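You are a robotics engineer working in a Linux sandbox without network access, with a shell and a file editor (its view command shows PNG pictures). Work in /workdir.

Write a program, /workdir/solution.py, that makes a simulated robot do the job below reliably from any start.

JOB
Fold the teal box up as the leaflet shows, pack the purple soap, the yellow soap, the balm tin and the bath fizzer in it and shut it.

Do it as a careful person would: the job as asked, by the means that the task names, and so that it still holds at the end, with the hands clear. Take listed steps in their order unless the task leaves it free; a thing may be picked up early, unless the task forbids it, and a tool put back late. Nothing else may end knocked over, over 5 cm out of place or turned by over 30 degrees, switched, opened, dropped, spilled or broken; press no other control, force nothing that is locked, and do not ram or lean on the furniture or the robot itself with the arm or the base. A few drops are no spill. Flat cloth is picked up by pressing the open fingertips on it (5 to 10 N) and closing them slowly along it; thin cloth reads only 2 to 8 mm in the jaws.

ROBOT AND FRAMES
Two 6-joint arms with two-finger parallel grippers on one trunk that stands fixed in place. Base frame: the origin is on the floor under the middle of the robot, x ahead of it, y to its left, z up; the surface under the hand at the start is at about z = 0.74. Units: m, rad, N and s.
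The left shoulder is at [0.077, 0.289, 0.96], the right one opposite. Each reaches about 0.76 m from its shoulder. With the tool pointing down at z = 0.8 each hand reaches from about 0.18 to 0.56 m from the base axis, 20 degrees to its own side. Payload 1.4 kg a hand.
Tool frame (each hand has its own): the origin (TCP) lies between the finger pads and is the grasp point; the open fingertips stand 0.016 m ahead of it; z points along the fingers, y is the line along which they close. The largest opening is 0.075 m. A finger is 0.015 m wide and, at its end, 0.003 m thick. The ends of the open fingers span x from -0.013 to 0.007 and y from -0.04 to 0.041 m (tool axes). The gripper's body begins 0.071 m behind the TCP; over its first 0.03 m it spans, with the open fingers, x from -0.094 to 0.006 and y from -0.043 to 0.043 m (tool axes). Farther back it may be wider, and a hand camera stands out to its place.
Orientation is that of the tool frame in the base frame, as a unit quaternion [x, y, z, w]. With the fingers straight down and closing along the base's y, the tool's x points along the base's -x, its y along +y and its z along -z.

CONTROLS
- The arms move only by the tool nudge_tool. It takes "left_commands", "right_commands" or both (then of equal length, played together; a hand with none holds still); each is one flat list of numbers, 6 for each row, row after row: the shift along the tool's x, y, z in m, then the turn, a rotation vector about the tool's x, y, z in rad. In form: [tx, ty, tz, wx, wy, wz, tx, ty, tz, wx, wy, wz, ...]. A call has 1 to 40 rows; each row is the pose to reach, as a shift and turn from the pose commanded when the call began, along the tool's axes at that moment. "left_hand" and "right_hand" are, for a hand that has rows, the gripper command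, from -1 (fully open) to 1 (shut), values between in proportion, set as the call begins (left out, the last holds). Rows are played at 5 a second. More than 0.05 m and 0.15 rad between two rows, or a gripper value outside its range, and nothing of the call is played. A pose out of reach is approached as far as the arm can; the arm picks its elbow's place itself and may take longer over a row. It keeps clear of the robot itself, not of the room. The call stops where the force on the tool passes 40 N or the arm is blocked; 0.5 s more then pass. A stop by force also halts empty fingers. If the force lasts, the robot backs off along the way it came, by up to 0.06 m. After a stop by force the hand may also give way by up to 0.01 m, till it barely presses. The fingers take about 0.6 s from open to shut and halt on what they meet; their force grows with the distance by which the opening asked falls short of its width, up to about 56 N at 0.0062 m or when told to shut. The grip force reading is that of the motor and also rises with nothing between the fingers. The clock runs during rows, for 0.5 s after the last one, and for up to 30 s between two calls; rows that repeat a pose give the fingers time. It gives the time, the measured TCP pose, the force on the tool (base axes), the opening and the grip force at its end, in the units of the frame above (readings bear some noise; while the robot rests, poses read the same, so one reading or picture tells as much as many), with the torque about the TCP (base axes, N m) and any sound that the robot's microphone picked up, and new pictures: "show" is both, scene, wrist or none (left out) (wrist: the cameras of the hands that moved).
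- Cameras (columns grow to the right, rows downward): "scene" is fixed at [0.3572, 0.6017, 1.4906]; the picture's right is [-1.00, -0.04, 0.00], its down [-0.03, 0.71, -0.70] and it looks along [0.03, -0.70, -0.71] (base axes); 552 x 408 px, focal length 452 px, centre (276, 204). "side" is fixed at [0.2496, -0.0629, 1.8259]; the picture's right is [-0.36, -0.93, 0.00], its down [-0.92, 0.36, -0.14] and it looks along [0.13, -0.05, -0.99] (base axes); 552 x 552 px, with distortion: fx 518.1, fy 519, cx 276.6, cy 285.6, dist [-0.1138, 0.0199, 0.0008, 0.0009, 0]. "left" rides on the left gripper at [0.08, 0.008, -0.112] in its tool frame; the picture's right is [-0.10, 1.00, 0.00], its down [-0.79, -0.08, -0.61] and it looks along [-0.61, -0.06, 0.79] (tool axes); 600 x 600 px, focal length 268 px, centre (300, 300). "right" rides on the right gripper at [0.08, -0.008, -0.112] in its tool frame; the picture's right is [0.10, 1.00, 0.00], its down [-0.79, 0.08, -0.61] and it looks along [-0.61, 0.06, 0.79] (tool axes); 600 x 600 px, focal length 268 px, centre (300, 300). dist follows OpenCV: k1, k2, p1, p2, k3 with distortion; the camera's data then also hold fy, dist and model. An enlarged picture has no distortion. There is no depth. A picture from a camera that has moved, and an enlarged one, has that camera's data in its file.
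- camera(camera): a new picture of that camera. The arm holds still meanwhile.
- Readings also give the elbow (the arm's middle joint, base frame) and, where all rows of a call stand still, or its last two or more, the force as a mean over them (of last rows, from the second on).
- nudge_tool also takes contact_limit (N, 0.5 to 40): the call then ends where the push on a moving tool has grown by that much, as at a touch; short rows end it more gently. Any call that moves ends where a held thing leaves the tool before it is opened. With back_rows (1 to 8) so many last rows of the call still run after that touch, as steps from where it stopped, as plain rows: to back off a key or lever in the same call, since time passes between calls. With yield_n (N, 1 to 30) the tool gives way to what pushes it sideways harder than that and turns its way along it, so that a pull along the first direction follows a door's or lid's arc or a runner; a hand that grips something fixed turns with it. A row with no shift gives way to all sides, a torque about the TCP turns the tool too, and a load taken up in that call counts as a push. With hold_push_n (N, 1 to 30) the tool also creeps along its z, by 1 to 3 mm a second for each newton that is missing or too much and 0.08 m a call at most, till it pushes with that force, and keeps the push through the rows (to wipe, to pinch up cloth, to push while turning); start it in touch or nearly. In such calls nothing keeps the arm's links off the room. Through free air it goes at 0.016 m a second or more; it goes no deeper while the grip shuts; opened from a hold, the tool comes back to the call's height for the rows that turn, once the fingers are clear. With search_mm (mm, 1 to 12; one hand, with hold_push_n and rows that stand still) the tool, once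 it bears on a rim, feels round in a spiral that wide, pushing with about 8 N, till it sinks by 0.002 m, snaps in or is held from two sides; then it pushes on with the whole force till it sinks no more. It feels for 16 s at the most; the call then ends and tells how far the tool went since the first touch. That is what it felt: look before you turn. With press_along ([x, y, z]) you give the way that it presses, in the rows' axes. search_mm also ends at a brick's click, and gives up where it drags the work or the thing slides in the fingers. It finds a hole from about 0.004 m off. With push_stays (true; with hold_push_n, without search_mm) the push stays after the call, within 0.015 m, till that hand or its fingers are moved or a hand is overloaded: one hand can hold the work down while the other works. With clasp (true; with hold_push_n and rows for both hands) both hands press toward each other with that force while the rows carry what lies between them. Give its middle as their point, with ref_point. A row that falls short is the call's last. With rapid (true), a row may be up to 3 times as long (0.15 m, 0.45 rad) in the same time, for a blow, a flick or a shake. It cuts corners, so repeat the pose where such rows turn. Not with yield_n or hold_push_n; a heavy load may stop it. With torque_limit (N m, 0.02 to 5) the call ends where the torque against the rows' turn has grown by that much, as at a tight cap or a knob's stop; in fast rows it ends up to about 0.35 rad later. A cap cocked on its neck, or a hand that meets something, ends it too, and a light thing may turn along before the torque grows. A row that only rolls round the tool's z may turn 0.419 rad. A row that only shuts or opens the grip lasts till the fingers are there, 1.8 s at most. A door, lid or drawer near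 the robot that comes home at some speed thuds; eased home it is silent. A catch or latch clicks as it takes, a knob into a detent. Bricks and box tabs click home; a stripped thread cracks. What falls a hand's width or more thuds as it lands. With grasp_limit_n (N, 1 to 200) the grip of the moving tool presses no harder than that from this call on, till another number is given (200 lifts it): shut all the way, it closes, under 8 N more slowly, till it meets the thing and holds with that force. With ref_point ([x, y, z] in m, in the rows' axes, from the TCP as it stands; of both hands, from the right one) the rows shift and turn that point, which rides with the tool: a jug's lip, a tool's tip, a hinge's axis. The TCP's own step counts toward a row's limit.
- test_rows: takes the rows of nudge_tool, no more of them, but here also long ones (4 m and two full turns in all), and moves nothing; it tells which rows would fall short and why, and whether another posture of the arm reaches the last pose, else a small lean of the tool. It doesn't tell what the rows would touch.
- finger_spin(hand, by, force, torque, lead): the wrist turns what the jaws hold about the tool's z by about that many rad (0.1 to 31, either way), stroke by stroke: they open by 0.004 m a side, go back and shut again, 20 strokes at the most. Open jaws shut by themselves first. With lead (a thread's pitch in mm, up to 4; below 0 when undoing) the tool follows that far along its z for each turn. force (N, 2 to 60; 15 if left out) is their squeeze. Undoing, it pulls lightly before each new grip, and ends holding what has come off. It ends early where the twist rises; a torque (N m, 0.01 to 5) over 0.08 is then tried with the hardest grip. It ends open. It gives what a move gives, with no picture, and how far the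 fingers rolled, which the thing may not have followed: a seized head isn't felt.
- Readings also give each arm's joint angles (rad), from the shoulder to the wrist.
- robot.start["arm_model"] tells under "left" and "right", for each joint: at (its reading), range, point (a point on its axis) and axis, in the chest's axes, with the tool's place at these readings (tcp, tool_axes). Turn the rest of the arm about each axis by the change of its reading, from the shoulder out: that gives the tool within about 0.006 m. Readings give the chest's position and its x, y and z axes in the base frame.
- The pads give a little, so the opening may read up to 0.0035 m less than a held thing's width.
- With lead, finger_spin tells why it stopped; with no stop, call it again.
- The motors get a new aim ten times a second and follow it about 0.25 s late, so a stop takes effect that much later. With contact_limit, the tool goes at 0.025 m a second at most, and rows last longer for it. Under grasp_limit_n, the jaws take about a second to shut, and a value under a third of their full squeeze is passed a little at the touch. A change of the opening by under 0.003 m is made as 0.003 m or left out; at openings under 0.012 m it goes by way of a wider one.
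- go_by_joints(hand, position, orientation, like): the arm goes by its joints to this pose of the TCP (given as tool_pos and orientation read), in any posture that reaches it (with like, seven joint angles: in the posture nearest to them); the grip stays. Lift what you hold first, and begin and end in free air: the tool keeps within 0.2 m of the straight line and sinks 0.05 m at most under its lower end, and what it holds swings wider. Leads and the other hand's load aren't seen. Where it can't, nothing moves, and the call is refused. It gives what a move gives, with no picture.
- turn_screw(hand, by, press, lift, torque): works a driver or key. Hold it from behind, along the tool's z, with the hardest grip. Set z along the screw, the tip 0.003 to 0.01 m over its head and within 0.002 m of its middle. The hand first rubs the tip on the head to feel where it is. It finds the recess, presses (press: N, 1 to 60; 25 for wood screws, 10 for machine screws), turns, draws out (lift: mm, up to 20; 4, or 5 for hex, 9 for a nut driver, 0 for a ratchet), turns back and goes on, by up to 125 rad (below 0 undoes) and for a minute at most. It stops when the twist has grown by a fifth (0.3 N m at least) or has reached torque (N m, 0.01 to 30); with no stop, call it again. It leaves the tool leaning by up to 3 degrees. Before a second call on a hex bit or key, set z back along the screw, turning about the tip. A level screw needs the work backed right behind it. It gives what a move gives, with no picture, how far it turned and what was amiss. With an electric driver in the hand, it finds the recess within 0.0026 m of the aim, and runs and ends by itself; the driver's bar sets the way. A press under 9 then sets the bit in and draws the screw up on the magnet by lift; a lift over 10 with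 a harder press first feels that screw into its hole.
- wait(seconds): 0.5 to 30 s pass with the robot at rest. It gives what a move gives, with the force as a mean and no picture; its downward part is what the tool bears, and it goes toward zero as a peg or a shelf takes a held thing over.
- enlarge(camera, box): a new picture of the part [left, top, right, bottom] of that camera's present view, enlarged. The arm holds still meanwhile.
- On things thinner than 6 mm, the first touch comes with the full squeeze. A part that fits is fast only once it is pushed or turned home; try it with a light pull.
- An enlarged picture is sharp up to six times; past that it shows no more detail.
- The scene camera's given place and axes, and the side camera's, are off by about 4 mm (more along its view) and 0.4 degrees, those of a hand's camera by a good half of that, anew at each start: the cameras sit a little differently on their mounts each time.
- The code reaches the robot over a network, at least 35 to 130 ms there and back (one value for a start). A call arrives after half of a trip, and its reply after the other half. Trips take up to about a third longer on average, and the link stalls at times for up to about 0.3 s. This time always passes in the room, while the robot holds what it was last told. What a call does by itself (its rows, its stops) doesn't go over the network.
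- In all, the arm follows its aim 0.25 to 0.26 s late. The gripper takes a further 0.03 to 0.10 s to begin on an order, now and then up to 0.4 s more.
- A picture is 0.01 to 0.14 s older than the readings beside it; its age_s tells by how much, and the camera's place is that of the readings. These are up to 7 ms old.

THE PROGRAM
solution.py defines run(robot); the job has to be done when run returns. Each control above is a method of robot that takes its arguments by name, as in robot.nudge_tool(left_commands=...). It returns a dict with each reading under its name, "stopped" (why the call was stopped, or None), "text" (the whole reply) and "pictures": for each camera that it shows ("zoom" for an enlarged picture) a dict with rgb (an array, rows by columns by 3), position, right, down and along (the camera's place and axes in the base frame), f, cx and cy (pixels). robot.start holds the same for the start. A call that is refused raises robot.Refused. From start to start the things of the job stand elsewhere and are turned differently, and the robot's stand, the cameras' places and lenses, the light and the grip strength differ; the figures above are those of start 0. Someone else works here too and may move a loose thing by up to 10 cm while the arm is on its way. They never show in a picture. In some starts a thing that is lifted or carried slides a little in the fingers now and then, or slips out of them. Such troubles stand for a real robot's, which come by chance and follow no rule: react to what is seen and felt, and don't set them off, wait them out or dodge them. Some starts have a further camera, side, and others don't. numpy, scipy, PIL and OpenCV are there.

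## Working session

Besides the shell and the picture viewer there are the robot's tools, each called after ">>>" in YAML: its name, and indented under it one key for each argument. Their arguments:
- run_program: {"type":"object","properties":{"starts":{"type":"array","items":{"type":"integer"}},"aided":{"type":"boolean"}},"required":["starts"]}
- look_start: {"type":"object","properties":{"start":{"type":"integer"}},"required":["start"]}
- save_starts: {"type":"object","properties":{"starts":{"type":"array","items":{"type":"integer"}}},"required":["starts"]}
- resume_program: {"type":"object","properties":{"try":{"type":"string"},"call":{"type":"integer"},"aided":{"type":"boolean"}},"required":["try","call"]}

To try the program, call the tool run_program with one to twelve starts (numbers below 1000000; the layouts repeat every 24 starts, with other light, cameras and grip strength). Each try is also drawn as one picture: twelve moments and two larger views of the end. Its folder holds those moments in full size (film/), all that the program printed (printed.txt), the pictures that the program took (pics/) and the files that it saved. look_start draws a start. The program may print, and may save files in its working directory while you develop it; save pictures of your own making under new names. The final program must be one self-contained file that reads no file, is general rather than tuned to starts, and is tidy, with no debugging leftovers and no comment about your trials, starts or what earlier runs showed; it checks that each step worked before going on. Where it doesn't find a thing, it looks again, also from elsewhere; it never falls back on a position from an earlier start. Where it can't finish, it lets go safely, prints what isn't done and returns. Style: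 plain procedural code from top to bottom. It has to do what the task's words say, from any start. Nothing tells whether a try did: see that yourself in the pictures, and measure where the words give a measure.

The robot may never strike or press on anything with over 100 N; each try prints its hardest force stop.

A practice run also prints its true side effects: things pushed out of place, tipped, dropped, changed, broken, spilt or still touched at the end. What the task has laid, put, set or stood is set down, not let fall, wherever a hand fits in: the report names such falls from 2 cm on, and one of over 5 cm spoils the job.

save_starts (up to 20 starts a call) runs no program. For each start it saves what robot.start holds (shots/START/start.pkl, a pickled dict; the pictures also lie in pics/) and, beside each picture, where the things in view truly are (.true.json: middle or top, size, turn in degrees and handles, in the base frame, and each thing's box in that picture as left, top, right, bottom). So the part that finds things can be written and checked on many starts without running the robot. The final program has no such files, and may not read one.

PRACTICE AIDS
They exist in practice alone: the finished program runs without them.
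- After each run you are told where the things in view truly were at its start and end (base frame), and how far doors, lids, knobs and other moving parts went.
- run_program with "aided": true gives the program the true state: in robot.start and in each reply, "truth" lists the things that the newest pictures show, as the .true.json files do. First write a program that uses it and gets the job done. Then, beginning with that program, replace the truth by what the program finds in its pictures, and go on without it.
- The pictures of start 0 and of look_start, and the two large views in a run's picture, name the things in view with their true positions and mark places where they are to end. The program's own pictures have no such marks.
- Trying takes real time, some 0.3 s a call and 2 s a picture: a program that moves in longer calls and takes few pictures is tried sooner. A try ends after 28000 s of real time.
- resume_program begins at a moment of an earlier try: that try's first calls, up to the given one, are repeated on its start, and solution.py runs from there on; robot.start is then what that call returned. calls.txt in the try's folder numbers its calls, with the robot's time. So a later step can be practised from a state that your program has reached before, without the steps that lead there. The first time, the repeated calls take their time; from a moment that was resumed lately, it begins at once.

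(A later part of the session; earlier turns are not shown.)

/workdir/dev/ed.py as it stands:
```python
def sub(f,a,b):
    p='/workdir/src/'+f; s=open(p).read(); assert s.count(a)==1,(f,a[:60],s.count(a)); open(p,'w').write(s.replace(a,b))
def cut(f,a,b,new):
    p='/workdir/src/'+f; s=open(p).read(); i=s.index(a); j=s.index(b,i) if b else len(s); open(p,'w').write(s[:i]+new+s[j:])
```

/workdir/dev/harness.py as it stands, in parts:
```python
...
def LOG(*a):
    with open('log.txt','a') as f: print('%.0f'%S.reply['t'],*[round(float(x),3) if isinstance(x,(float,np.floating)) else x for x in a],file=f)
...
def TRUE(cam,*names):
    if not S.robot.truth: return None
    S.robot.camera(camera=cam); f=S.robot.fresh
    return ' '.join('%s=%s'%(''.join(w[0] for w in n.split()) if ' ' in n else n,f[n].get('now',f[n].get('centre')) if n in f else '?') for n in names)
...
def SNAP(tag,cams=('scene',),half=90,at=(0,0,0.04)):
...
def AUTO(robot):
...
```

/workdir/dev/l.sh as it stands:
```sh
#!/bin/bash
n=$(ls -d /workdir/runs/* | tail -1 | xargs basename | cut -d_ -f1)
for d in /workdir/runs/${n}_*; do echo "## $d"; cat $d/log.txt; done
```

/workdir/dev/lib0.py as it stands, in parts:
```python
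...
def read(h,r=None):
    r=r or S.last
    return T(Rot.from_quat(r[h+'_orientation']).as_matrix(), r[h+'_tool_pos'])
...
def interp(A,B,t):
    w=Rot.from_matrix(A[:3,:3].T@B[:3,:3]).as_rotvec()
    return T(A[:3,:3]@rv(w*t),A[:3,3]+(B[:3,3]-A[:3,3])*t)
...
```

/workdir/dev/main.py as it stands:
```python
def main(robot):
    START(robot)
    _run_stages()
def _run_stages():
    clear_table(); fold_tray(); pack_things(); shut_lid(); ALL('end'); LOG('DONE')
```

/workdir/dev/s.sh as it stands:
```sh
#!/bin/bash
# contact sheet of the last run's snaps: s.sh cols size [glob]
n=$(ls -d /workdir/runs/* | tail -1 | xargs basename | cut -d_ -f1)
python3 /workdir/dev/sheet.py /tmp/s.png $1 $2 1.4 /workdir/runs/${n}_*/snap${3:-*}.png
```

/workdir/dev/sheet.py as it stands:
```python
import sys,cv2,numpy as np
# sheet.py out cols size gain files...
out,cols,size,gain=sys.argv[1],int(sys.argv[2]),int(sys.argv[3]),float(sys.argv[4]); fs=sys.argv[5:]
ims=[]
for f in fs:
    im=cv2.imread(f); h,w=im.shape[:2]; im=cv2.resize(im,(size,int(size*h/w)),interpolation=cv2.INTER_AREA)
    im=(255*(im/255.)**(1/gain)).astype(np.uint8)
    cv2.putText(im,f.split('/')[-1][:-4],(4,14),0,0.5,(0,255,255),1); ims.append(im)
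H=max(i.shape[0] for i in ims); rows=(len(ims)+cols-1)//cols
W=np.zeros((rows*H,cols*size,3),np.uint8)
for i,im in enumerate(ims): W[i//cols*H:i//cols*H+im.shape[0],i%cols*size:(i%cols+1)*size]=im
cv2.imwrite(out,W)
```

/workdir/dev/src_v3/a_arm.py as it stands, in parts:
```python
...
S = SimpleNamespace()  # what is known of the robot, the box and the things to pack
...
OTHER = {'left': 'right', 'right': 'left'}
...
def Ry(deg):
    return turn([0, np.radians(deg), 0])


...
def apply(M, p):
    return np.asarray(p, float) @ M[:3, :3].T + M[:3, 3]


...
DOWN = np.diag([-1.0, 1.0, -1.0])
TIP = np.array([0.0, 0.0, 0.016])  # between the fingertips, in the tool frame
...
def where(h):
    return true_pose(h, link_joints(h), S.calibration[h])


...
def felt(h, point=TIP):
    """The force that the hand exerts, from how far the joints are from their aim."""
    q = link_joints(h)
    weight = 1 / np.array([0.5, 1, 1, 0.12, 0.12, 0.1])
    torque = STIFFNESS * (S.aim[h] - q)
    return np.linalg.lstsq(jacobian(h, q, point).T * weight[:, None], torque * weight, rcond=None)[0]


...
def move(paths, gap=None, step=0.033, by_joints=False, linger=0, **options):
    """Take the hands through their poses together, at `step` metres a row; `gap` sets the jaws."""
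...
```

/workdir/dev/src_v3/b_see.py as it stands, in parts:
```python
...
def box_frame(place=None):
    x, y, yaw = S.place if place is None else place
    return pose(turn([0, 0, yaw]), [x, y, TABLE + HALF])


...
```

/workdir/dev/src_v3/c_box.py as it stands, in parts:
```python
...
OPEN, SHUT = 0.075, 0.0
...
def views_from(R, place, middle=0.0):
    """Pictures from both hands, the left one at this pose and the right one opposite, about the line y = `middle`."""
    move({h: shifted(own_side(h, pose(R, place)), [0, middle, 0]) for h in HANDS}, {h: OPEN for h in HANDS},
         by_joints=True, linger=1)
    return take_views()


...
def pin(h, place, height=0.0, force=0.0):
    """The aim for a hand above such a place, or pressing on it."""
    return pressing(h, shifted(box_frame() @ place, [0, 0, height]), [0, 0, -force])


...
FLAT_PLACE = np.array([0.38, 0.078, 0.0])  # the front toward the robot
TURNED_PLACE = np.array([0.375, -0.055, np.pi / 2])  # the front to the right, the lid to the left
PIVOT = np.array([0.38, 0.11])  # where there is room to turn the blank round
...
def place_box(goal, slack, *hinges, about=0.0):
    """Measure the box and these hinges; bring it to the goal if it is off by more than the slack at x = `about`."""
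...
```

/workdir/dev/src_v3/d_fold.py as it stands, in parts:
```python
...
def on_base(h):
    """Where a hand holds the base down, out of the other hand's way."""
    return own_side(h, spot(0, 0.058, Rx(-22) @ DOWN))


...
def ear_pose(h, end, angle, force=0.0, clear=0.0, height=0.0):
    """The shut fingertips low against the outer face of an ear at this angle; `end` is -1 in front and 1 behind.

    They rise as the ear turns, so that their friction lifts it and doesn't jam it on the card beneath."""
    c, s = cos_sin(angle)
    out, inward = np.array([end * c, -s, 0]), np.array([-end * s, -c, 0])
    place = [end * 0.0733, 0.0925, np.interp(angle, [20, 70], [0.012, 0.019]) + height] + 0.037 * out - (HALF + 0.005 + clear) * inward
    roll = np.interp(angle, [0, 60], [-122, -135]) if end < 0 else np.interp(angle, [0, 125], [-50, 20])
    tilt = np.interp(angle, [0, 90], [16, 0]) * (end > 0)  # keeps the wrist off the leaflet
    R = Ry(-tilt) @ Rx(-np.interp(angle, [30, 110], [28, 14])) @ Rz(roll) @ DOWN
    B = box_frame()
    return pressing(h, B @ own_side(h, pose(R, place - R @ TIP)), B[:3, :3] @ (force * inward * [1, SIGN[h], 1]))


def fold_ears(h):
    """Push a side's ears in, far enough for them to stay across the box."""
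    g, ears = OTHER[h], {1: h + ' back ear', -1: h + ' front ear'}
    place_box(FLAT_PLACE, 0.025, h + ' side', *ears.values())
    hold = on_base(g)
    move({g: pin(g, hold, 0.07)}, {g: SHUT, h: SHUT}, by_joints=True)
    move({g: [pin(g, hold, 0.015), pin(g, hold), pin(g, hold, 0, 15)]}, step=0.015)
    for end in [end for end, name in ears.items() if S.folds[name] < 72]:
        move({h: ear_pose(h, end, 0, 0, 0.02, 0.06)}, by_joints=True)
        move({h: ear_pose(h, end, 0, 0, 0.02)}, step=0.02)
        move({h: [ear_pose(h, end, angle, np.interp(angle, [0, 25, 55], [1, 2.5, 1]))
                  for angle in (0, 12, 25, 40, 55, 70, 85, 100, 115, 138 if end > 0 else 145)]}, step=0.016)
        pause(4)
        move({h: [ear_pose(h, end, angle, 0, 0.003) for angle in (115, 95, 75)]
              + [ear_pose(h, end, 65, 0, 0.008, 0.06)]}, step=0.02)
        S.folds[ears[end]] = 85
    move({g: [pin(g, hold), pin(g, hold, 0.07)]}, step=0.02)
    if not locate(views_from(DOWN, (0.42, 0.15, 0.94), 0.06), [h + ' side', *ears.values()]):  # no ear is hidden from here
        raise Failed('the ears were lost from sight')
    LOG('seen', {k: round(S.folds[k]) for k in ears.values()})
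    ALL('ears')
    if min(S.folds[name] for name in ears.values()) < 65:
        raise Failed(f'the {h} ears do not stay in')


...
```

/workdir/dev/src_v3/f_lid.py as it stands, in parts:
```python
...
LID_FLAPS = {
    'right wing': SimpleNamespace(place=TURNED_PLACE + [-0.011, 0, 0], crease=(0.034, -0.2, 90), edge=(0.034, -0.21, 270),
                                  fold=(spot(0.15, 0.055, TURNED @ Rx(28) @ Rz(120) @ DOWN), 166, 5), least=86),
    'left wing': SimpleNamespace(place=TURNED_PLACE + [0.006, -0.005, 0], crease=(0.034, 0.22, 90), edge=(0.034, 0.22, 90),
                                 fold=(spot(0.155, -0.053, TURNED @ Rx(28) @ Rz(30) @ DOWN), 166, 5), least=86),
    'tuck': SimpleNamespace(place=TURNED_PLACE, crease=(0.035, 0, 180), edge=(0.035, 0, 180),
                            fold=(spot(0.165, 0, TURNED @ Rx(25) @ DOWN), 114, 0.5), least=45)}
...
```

```bash
cd /workdir && awk '/checkpoint fold_side/{p=1} /checkpoint fold_ears/{p=0} p' runs/145_start71/log.txt | cut -c1-160; awk '$2>308 && $2<416' runs/145_start71/calls.txt | tr '\n' ';' | sed 's/ s nudge_tool//g'; ls runs/145_start71/film
```

```text
257 == checkpoint fold_side call 220
260 found [0.3835 0.0795 0.0932] {'left side': 84, 'left back ear': 0, 'left front ear': -1}
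309 seen {'left back ear': 84, 'left front ear': 85}
309 ears lbe=85.3 lfe=85.8 ls=74.2 rbe=-1.3 rfe=-1.2 rs=80.0 [[0.382, 0.082, 0.742], -85.0, 0]
311 found [0.3832 0.0805 0.092 ] {'right side': 81, 'right back ear': 0, 'right front ear': -1}
360 seen {'right back ear': 54, 'right front ear': 36}
360 ears lbe=85.2 lfe=85.7 ls=74.2 rbe=53.8 rfe=21.0 rs=80.2 [[0.382, 0.085, 0.742], -85.0, 0]
360 !!FAILED fold_ears ['right'] the right ears do not stay in
365 found [0.3833 0.0837 0.083 ] {'right side': 82, 'right back ear': 54, 'right front ear': 24}
414 seen {'right back ear': 89, 'right front ear': 91}
414 ears lbe=85.2 lfe=85.7 ls=74.2 rbe=87.5 rfe=86.8 rs=73.7 [[0.382, 0.085, 0.742], -85.0, 0]
237 308.6;238 308.7 s camera;239 308.7 s camera;240 309.1 s camera;241 309.1 s camera;242 309.2 s camera;243 310.9;244 311.0 s camera;245 311.1 s camera;246 312.9;247 315.1;248 318.0;249 319.2;250 326.9;251 331.5 s wait;252 334.9;253 339.3;254 340.5;255 344.8;256 349.4 s wait;257 351.7;258 353.7;259 359.5;260 359.5 s camera;261 359.6 s camera;262 359.9 s camera;263 360.0 s camera;264 360.0 s camera;265 360.8;266 362.0;267 362.7;268 364.3;269 365.2;270 365.3 s camera;271 365.3 s camera;272 367.2;273 369.3;274 372.3;275 373.4;276 381.2;277 385.8 s wait;278 389.1;279 393.5;280 394.6;281 399.0;282 403.5 s wait;283 405.9;284 407.9;285 413.6;286 413.7 s camera;287 413.7 s camera;288 414.1 s camera;289 414.2 s camera;290 414.2 s camera;00_0s.png
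01_39s.png
02_92s.png
03_134s.png
04_210s.png
05_301s.png
06_438s.png
07_587s.png
08_729s.png
09_853s.png
10_950s.png
11_973s.png
```

```bash
cd /workdir && python3 - <<'E'
exec(open('/workdir/dev/ed.py').read())
sub('c_box.py',"TURNED_PLACE = np.array([0.375, -0.055, np.pi / 2])","TURNED_PLACE = np.array([0.367, -0.055, np.pi / 2])")
sub('f_lid.py',"TURNED_PLACE + [-0.011, 0, 0]","TURNED_PLACE + [-0.003, 0, 0]")
sub('f_lid.py',"TURNED_PLACE + [0.006, -0.005, 0]","TURNED_PLACE + [0.014, -0.005, 0]")
sub('f_lid.py',"place=TURNED_PLACE, crease","place=TURNED_PLACE + [0.008, 0, 0], crease")
sub('d_fold.py',"views_from(DOWN, (0.42, 0.15, 0.94), 0.06)","views_from(Ry(-10) @ DOWN, (0.44, 0.15, 0.945), 0.06)")
E
dev/m.sh <<'EOF'
def ears(h):
    g, ears = OTHER[h], {1: h + ' back ear', -1: h + ' front ear'}
    place_box(FLAT_PLACE, 0.025, h + ' side', *ears.values())
    hold = on_base(g)
    move({g: pin(g, hold, 0.07)}, {g: SHUT, h: SHUT}, by_joints=True)
    move({g: [pin(g, hold, 0.015), pin(g, hold), pin(g, hold, 0, 15)]}, step=0.015)
    for end in ears:
        move({h: ear_pose(h, end, 0, 0, 0.02, 0.06)}, by_joints=True)
        move({h: ear_pose(h, end, 0, 0, 0.02)}, step=0.02)
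        for angle in (0, 12, 25, 40, 55, 70, 85, 100, 115, 138 if end > 0 else 145):
            move({h: ear_pose(h, end, angle, np.interp(angle, [0, 25, 55], [1, 2.5, 1]))}, step=0.016)
            LOG(h,end,angle,TRUE(h,h+' side',ears[end]),(1000*apply(np.linalg.inv(box_frame())@where(h),TIP)).round(),(1000*apply(np.linalg.inv(box_frame())@ear_pose(h,end,angle),TIP)).round(),felt(h).round(1))
            if angle in (40,100) and h=='right': SNAP('e',(h,g))
        move({h: [ear_pose(h, end, angle, 0, 0.003) for angle in (115, 95, 75)]
              + [ear_pose(h, end, 65, 0, 0.008, 0.06)]}, step=0.02)
        S.folds[ears[end]] = 85
    move({g: [pin(g, hold), pin(g, hold, 0.07)]}, step=0.02)
def main(robot):
    AUTO(robot)
    ears('left'); ears('right')
EOF
```

```text
(no output)
```

>>> resume_program:
  try: "145_start71"
  call: 220
  aided: true

```text
start 71: the program ran to its end; ended at 357 s after 112 calls; force stops 0; side effects: none; picture: runs/146_start71/film.png
truly, at the start (base frame, m): teal box middle [0.401, 0.146, 0.741], turned -91.0 degrees; purple soap middle [0.282, 0.376, 0.751], turned 52.0 degrees; teal box inside top [0.402, 0.146, 0.743], turned -91.0 degrees; yellow soap middle [0.435, -0.123, 0.751], turned 0.0 degrees; balm tin middle [0.382, 0.371, 0.75], turned -11.0 degrees; bath fizzer middle [0.299, -0.161, 0.752], turned -36.0 degrees; teal box left front ear middle [0.302, 0.261, 0.741], turned to -0.0 degrees (shut 90.0, open 0.0); teal box left side middle [0.402, 0.26, 0.741], turned to 0.0 degrees (shut 90.0, open 0.0); teal box right front ear middle [0.299, 0.035, 0.741], turned to -0.0 degrees (shut 90.0, open 0.0); teal box front wall middle [0.302, 0.148, 0.741], turned to -0.0 degrees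 (shut 90.0, open 0.0); teal box wall top middle [0.278, 0.148, 0.741], turned to -0.0 degrees (shut 90.0, open 0.0); teal box inner wall middle [0.253, 0.148, 0.741], turned to 0.0 degrees (shut 90.0, open 0.0); teal box left back ear middle [0.5, 0.258, 0.741], turned to 0.0 degrees (shut 90.0, open 0.0); teal box right side middle [0.399, 0.033, 0.741], turned to 0.0 degrees (shut 90.0, open 0.0); teal box back wall middle [0.499, 0.145, 0.741], turned to -0.0 degrees (shut 90.0, open 0.0); teal box right back ear middle [0.497, 0.032, 0.741], turned to 0.0 degrees (shut 90.0, open 0.0)
truly, at the end (base frame, m): teal box middle [0.38, 0.084, 0.742], turned -86.0 degrees; purple soap middle [0.332, 0.439, 0.751], turned 0.0 degrees; teal box inside top [0.382, 0.084, 0.743], turned -86.0 degrees; yellow soap middle [0.332, -0.456, 0.751], turned -30.0 degrees; balm tin middle [0.426, 0.439, 0.75], turned 30.0 degrees; bath fizzer middle [0.332, -0.357, 0.752], turned -64.0 degrees; teal box right front ear middle [0.287, -0.008, 0.764], turned to 19.3 degrees (shut 90.0, open 0.0); teal box left side middle [0.374, 0.182, 0.762], turned to 74.1 degrees (shut 90.0, open 0.0); teal box left back ear middle [0.455, 0.164, 0.769], turned to 74.9 degrees (shut 90.0, open 0.0); teal box left front ear middle [0.295, 0.151, 0.769], turned to 74.9 degrees (shut 90.0, open 0.0); teal box front wall middle [0.282, 0.078, 0.742], turned to 0.0 degrees (shut 90.0, open 0.0); teal box wall top middle [0.257, 0.076, 0.742], turned to 0.0 degrees (shut 90.0, open 0.0); teal box right side middle [0.386, -0.011, 0.763], turned to 80.1 degrees (shut 90.0, open 0.0); teal box inner wall middle [0.233, 0.075, 0.742], turned to -0.0 degrees (shut 90.0, open 0.0); teal box back wall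 middle [0.478, 0.091, 0.742], turned to -0.0 degrees (shut 90.0, open 0.0); teal box right back ear middle [0.476, 0.011, 0.765], turned to 42.0 degrees (shut 90.0, open 0.0)
truly, parts that move: teal box left front ear turns from 90 (shut) to 0 (open) degrees: -0 at the start, -3.4 to 148.6 on the way, 74.9 at the end; teal box left side turns from 90 (shut) to 0 (open) degrees: 0 at the start, 0 to 136 on the way, 74.1 at the end; teal box right front ear turns from 90 (shut) to 0 (open) degrees: -0 at the start, -2.4 to 40.8 on the way, 19.3 at the end; teal box front wall turns from 90 (shut) to 0 (open) degrees: -0 at the start, -0 to 0.1 on the way, 0 at the end; teal box wall top turns from 90 (shut) to 0 (open) degrees: -0 at the start, -0 to -0 on the way, 0 at the end; teal box inner wall turns from 90 (shut) to 0 (open) degrees: 0 at the start, 0 to 0 on the way, -0 at the end; teal box left back ear turns from 90 (shut) to 0 (open) degrees: 0 at the start, -3.4 to 148.5 on the way, 74.9 at the end; teal box right side turns from 90 (shut) to 0 (open) degrees: 0 at the start, -0.1 to 135.5 on the way, 80.1 at the end
```

```bash
cd /workdir && dev/l.sh | cut -c1-140; dev/s.sh 4 450
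```

```text
## /workdir/runs/146_start71
258 ## from [(np.float64(0.0006782329983125323), '145_start71/ck_fold_side'), (np.float64(0.013953852514628377), '141_start79/ck_fold_side')
260 found [0.3833 0.0796 0.0939] {'left side': 84, 'left back ear': -4, 'left front ear': -1}
270 left 1 0 ls=86.0 lbe=13.4 [108.  95.  12.] [110.  99.  12.] [-0.  -0.2  0.5]
271 left 1 12 ls=91.5 lbe=16.1 [105.  88.  12.] [111.  91.  12.] [ 0.4 -1.3 -0.2]
272 left 1 25 ls=89.9 lbe=35.9 [101.  77.  12.] [110.  83.  13.] [ 0.1 -1.2  0.2]
274 left 1 40 ls=87.7 lbe=45.1 [100.  73.  13.] [106.  74.  15.] [-0.1 -1.3  0.1]
275 left 1 55 ls=88.3 lbe=55.7 [98. 68. 15.] [100.  66.  17.] [-0.5 -1.1  0.5]
277 left 1 70 ls=90.3 lbe=75.4 [90. 63. 16.] [92. 60. 19.] [-0.3 -1.1  0.5]
278 left 1 85 ls=89.9 lbe=92.3 [81. 59. 18.] [83. 56. 19.] [-1.1 -0.3  0.6]
280 left 1 100 ls=91.3 lbe=113.1 [72. 58. 17.] [73. 55. 19.] [-1.  -0.4  0.6]
281 left 1 115 ls=89.4 lbe=126.8 [63. 57. 17.] [63. 56. 19.] [-0.9  0.3  0.8]
282 left 1 138 ls=81.5 lbe=148.5 [48. 67. 18.] [50. 63. 19.] [-0.9  0.   0.1]
292 left -1 0 ls=78.5 lfe=11.7 [-114.   97.   12.] [-110.   99.   12.] [ 1.1 -0.8 -2.2]
293 left -1 12 ls=83.7 lfe=21.1 [-110.   86.   13.] [-111.   91.   12.] [0.3 0.2 1.9]
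294 left -1 25 ls=83.3 lfe=37.8 [-103.   73.   17.] [-110.   83.   13.] [ 0.4 -0.2  1.3]
295 left -1 40 ls=82.9 lfe=46.7 [-99.  68.  18.] [-106.   74.   15.] [ 0.2 -0.2  1.3]
296 left -1 55 ls=83.3 lfe=47.9 [-99.  66.  16.] [-100.   66.   17.] [ 0.6 -0.2  1.1]
297 left -1 70 ls=85.0 lfe=59.8 [-95.  63.  17.] [-92.  60.  19.] [ 1.1 -0.4  0.2]
298 left -1 85 ls=86.9 lfe=84.0 [-85.  58.  17.] [-83.  56.  19.] [ 1.1 -0.1  0.7]
299 left -1 100 ls=87.2 lfe=102.8 [-77.  59.  17.] [-73.  55.  19.] [ 0.9 -0.   0.7]
300 left -1 115 ls=85.4 lfe=120.5 [-66.  59.  18.] [-63.  56.  19.] [ 1.1  0.2 -0.2]
301 left -1 145 ls=74.1 lfe=148.6 [-50.  70.  18.] [-47.  66.  19.] [ 1.1  0.3 -0.6]
311 found [0.3836 0.0812 0.0901] {'right side': 80, 'right back ear': 0, 'right front ear': -1}
320 right 1 0 rs=83.4 rbe=12.2 [109. -96.  13.] [110. -99.  12.] [ 0.1  0.6 -0.5]
321 right 1 12 rs=91.0 rbe=18.0 [108. -86.  13.] [111. -91.  12.] [-0.2  1.  -0. ]
323 right 1 25 rs=90.4 rbe=37.2 [104. -76.  13.] [110. -83.  13.] [-0.8  1.1  0.4]
324 right 1 40 rs=88.4 rbe=46.1 [105. -74.  14.] [106. -74.  15.] [-1.2  1.3  0. ]
326 right 1 55 rs=92.4 rbe=58.0 [104. -71.  15.] [100. -66.  17.] [-1.9  0.8  0.5]
327 right 1 70 rs=92.5 rbe=64.2 [103. -71.  17.] [ 92. -60.  19.] [-3.2  1.3  0.8]
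329 right 1 85 rs=92.6 rbe=64.3 [103. -73.  17.] [ 83. -56.  19.] [-4.   2.4  0.6]
330 right 1 100 rs=92.5 rbe=68.0 [ 97. -74.  16.] [ 73. -55.  19.] [-4.9  2.1  0.5]
332 right 1 115 rs=92.5 rbe=68.5 [ 93. -76.  16.] [ 63. -56.  19.] [-5.5  1.9  0.9]
333 right 1 138 rs=92.4 rbe=72.9 [ 75. -77.  15.] [ 50. -63.  19.] [-4.7  0.8  1.9]
343 right -1 0 rs=78.7 rfe=5.5 [-110.  -95.   13.] [-110.  -99.   12.] [-0.4 -0.2  0.7]
344 right -1 12 rs=87.6 rfe=8.5 [-108.  -86.   15.] [-111.  -91.   12.] [-0.1  0.9 -0.1]
345 right -1 25 rs=91.0 rfe=23.6 [-105.  -78.   15.] [-110.  -83.   13.] [0.3 1.3 0.7]
346 right -1 40 rs=91.0 rfe=30.2 [-104.  -76.   16.] [-106.  -74.   15.] [ 0.9  2.3 -1.2]
347 right -1 55 rs=91.7 rfe=38.7 [-102.  -73.   16.] [-100.  -66.   17.] [ 1.5  2.7 -2. ]
348 right -1 70 rs=93.2 rfe=38.6 [-101.  -74.   14.] [-92. -60.  19.] [ 2.3  2.8 -1.6]
349 right -1 85 rs=93.2 rfe=39.1 [-99. -75.  13.] [-83. -56.  19.] [ 3.3  3.2 -2.5]
350 right -1 100 rs=93.3 rfe=39.0 [-100.  -78.   13.] [-73. -55.  19.] [ 5.2  3.3 -3.6]
351 right -1 115 rs=93.3 rfe=38.8 [-98. -80.  13.] [-63. -56.  19.] [ 6.2  2.9 -4.2]
352 right -1 145 rs=93.1 rfe=40.8 [-83. -89.  12.] [-47. -66.  19.] [ 6.1  2.3 -3.7]
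```

```bash
cd /workdir && python3 - <<'E'
exec(open('/workdir/dev/ed.py').read())
sub('d_fold.py',"np.interp(angle, [20, 70], [0.012, 0.019])","np.interp(angle, [12, 55, 100], [0.007, 0.017, 0.02])")
E
sed -i "/SNAP('e'/d; s/LOG(h,end,angle,TRUE(h,h+' side',ears\[end\]).*/LOG(angle,TRUE(h,h+' side',ears[end]),(1000*apply(np.linalg.inv(box_frame())@where(h),TIP)).round()[2],np.linalg.norm(felt(h)).round(1))/" dev/main.py; dev/b.sh
```

```text
(no output)
```

>>> resume_program:
  try: "145_start71"
  call: 220
  aided: true

```text
start 71: the program ran to its end; ended at 356 s after 104 calls; force stops 0; side effects: none; picture: runs/147_start71/film.png
truly, at the start (base frame, m): teal box middle [0.401, 0.146, 0.741], turned -91.0 degrees; purple soap middle [0.282, 0.376, 0.751], turned 52.0 degrees; teal box inside top [0.402, 0.146, 0.743], turned -91.0 degrees; yellow soap middle [0.435, -0.123, 0.751], turned 0.0 degrees; balm tin middle [0.382, 0.371, 0.75], turned -11.0 degrees; bath fizzer middle [0.299, -0.161, 0.752], turned -36.0 degrees; teal box left front ear middle [0.302, 0.261, 0.741], turned to -0.0 degrees (shut 90.0, open 0.0); teal box left side middle [0.402, 0.26, 0.741], turned to 0.0 degrees (shut 90.0, open 0.0); teal box right front ear middle [0.299, 0.035, 0.741], turned to -0.0 degrees (shut 90.0, open 0.0); teal box front wall middle [0.302, 0.148, 0.741], turned to -0.0 degrees (shut 90.0, open 0.0); teal box wall top middle [0.278, 0.148, 0.741], turned to -0.0 degrees (shut 90.0, open 0.0); teal box inner wall middle [0.253, 0.148, 0.741], turned to 0.0 degrees (shut 90.0, open 0.0); teal box left back ear middle [0.5, 0.258, 0.741], turned to 0.0 degrees (shut 90.0, open 0.0); teal box right side middle [0.399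, 0.033, 0.741], turned to 0.0 degrees (shut 90.0, open 0.0); teal box back wall middle [0.499, 0.145, 0.741], turned to -0.0 degrees (shut 90.0, open 0.0); teal box right back ear middle [0.497, 0.032, 0.741], turned to 0.0 degrees (shut 90.0, open 0.0)
truly, at the end (base frame, m): teal box middle [0.379, 0.084, 0.742], turned -87.0 degrees; purple soap middle [0.332, 0.439, 0.751], turned 0.0 degrees; teal box inside top [0.381, 0.084, 0.743], turned -87.0 degrees; yellow soap middle [0.332, -0.456, 0.751], turned -30.0 degrees; balm tin middle [0.426, 0.439, 0.75], turned 30.0 degrees; bath fizzer middle [0.332, -0.357, 0.752], turned -64.0 degrees; teal box right front ear middle [0.285, -0.008, 0.764], turned to 18.7 degrees (shut 90.0, open 0.0); teal box left side middle [0.374, 0.182, 0.762], turned to 74.2 degrees (shut 90.0, open 0.0); teal box left back ear middle [0.455, 0.163, 0.768], turned to 74.5 degrees (shut 90.0, open 0.0); teal box left front ear middle [0.295, 0.152, 0.769], turned to 74.5 degrees (shut 90.0, open 0.0); teal box front wall middle [0.281, 0.079, 0.742], turned to 0.0 degrees (shut 90.0, open 0.0); teal box right side middle [0.385, -0.011, 0.763], turned to 80.1 degrees (shut 90.0, open 0.0); teal box wall top middle [0.256, 0.078, 0.742], turned to 0.1 degrees (shut 90.0, open 0.0); teal box inner wall middle [0.232, 0.076, 0.742], turned to -0.0 degrees (shut 90.0, open 0.0); teal box back wall middle [0.477, 0.09, 0.742], turned to -0.0 degrees (shut 90.0, open 0.0); teal box right back ear middle [0.475, 0.011, 0.765], turned to 42.6 degrees (shut 90.0, open 0.0)
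truly, parts that move: teal box left front ear turns from 90 (shut) to 0 (open) degrees: -0 at the start, -1.1 to 147.9 on the way, 74.5 at the end; teal box left side turns from 90 (shut) to 0 (open) degrees: 0 at the start, 0 to 91.4 on the way, 74.2 at the end; teal box right front ear turns from 90 (shut) to 0 (open) degrees: -0 at the start, -1.2 to 41.3 on the way, 18.7 at the end; teal box front wall turns from 90 (shut) to 0 (open) degrees: -0 at the start, -0 to -0 on the way, 0 at the end; teal box wall top turns from 90 (shut) to 0 (open) degrees: -0 at the start, -0 to 0.1 on the way, 0.1 at the end; teal box inner wall turns from 90 (shut) to 0 (open) degrees: 0 at the start, 0 to 0 on the way, -0 at the end; teal box left back ear turns from 90 (shut) to 0 (open) degrees: 0 at the start, -1.1 to 147.4 on the way, 74.5 at the end; teal box right side turns from 90 (shut) to 0 (open) degrees: 0 at the start, 0 to 93.3 on the way, 80.1 at the end
```

```bash
cd /workdir && dev/l.sh | grep "s=" | cut -d' ' -f2- | pr -4 -t -w 160
```

```text
0 ls=86.7 lbe=13.7 7.0 0.2		0 ls=80.2 lfe=12.3 7.0 0.6		0 rs=83.4 rbe=12.9 8.0 0.7		0 rs=78.1 rfe=5.1 8.0 0.7
12 ls=91.4 lbe=18.1 7.0 1.1		12 ls=83.8 lfe=21.5 8.0 1.1		12 rs=90.7 rbe=17.6 9.0 1.1		12 rs=88.7 rfe=9.2 10.0 0.8
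25 ls=87.1 lbe=35.9 9.0 1.2		25 ls=82.6 lfe=39.0 15.0 1.1		25 rs=87.5 rbe=38.8 10.0 1.4		25 rs=91.5 rfe=18.3 11.0 2.0
40 ls=87.1 lbe=43.2 11.0 1.6		40 ls=82.3 lfe=47.0 17.0 1.0		40 rs=88.6 rbe=43.6 12.0 2.0		40 rs=91.5 rfe=18.8 13.0 3.2
55 ls=88.4 lbe=55.8 15.0 1.3		55 ls=82.8 lfe=47.1 17.0 1.0		55 rs=92.0 rbe=57.1 15.0 2.1		55 rs=91.5 rfe=26.9 13.0 2.8
70 ls=90.5 lbe=75.7 16.0 1.2		70 ls=86.3 lfe=59.3 17.0 1.1		70 rs=92.6 rbe=60.2 16.0 3.8		70 rs=92.5 rfe=37.9 13.0 3.5
85 ls=89.8 lbe=92.5 18.0 1.0		85 ls=86.8 lfe=82.0 17.0 1.8		85 rs=92.6 rbe=60.5 16.0 4.9		85 rs=93.3 rfe=38.3 13.0 5.3
100 ls=88.0 lbe=113.6 18.0 0.9		100 ls=86.8 lfe=101.2 17.0 1.8		100 rs=92.6 rbe=63.9 16.0 5.6		100 rs=93.3 rfe=38.2 13.0 6.4
115 ls=86.8 lbe=127.5 18.0 1.2		115 ls=85.3 lfe=120.5 18.0 1.1		115 rs=92.4 rbe=76.2 15.0 5.6		115 rs=93.3 rfe=37.9 13.0 7.6
138 ls=81.0 lbe=147.4 18.0 0.8		145 ls=74.2 lfe=147.9 18.0 1.0		138 rs=92.3 rbe=76.9 15.0 5.2		145 rs=93.1 rfe=41.3 13.0 7.4
```

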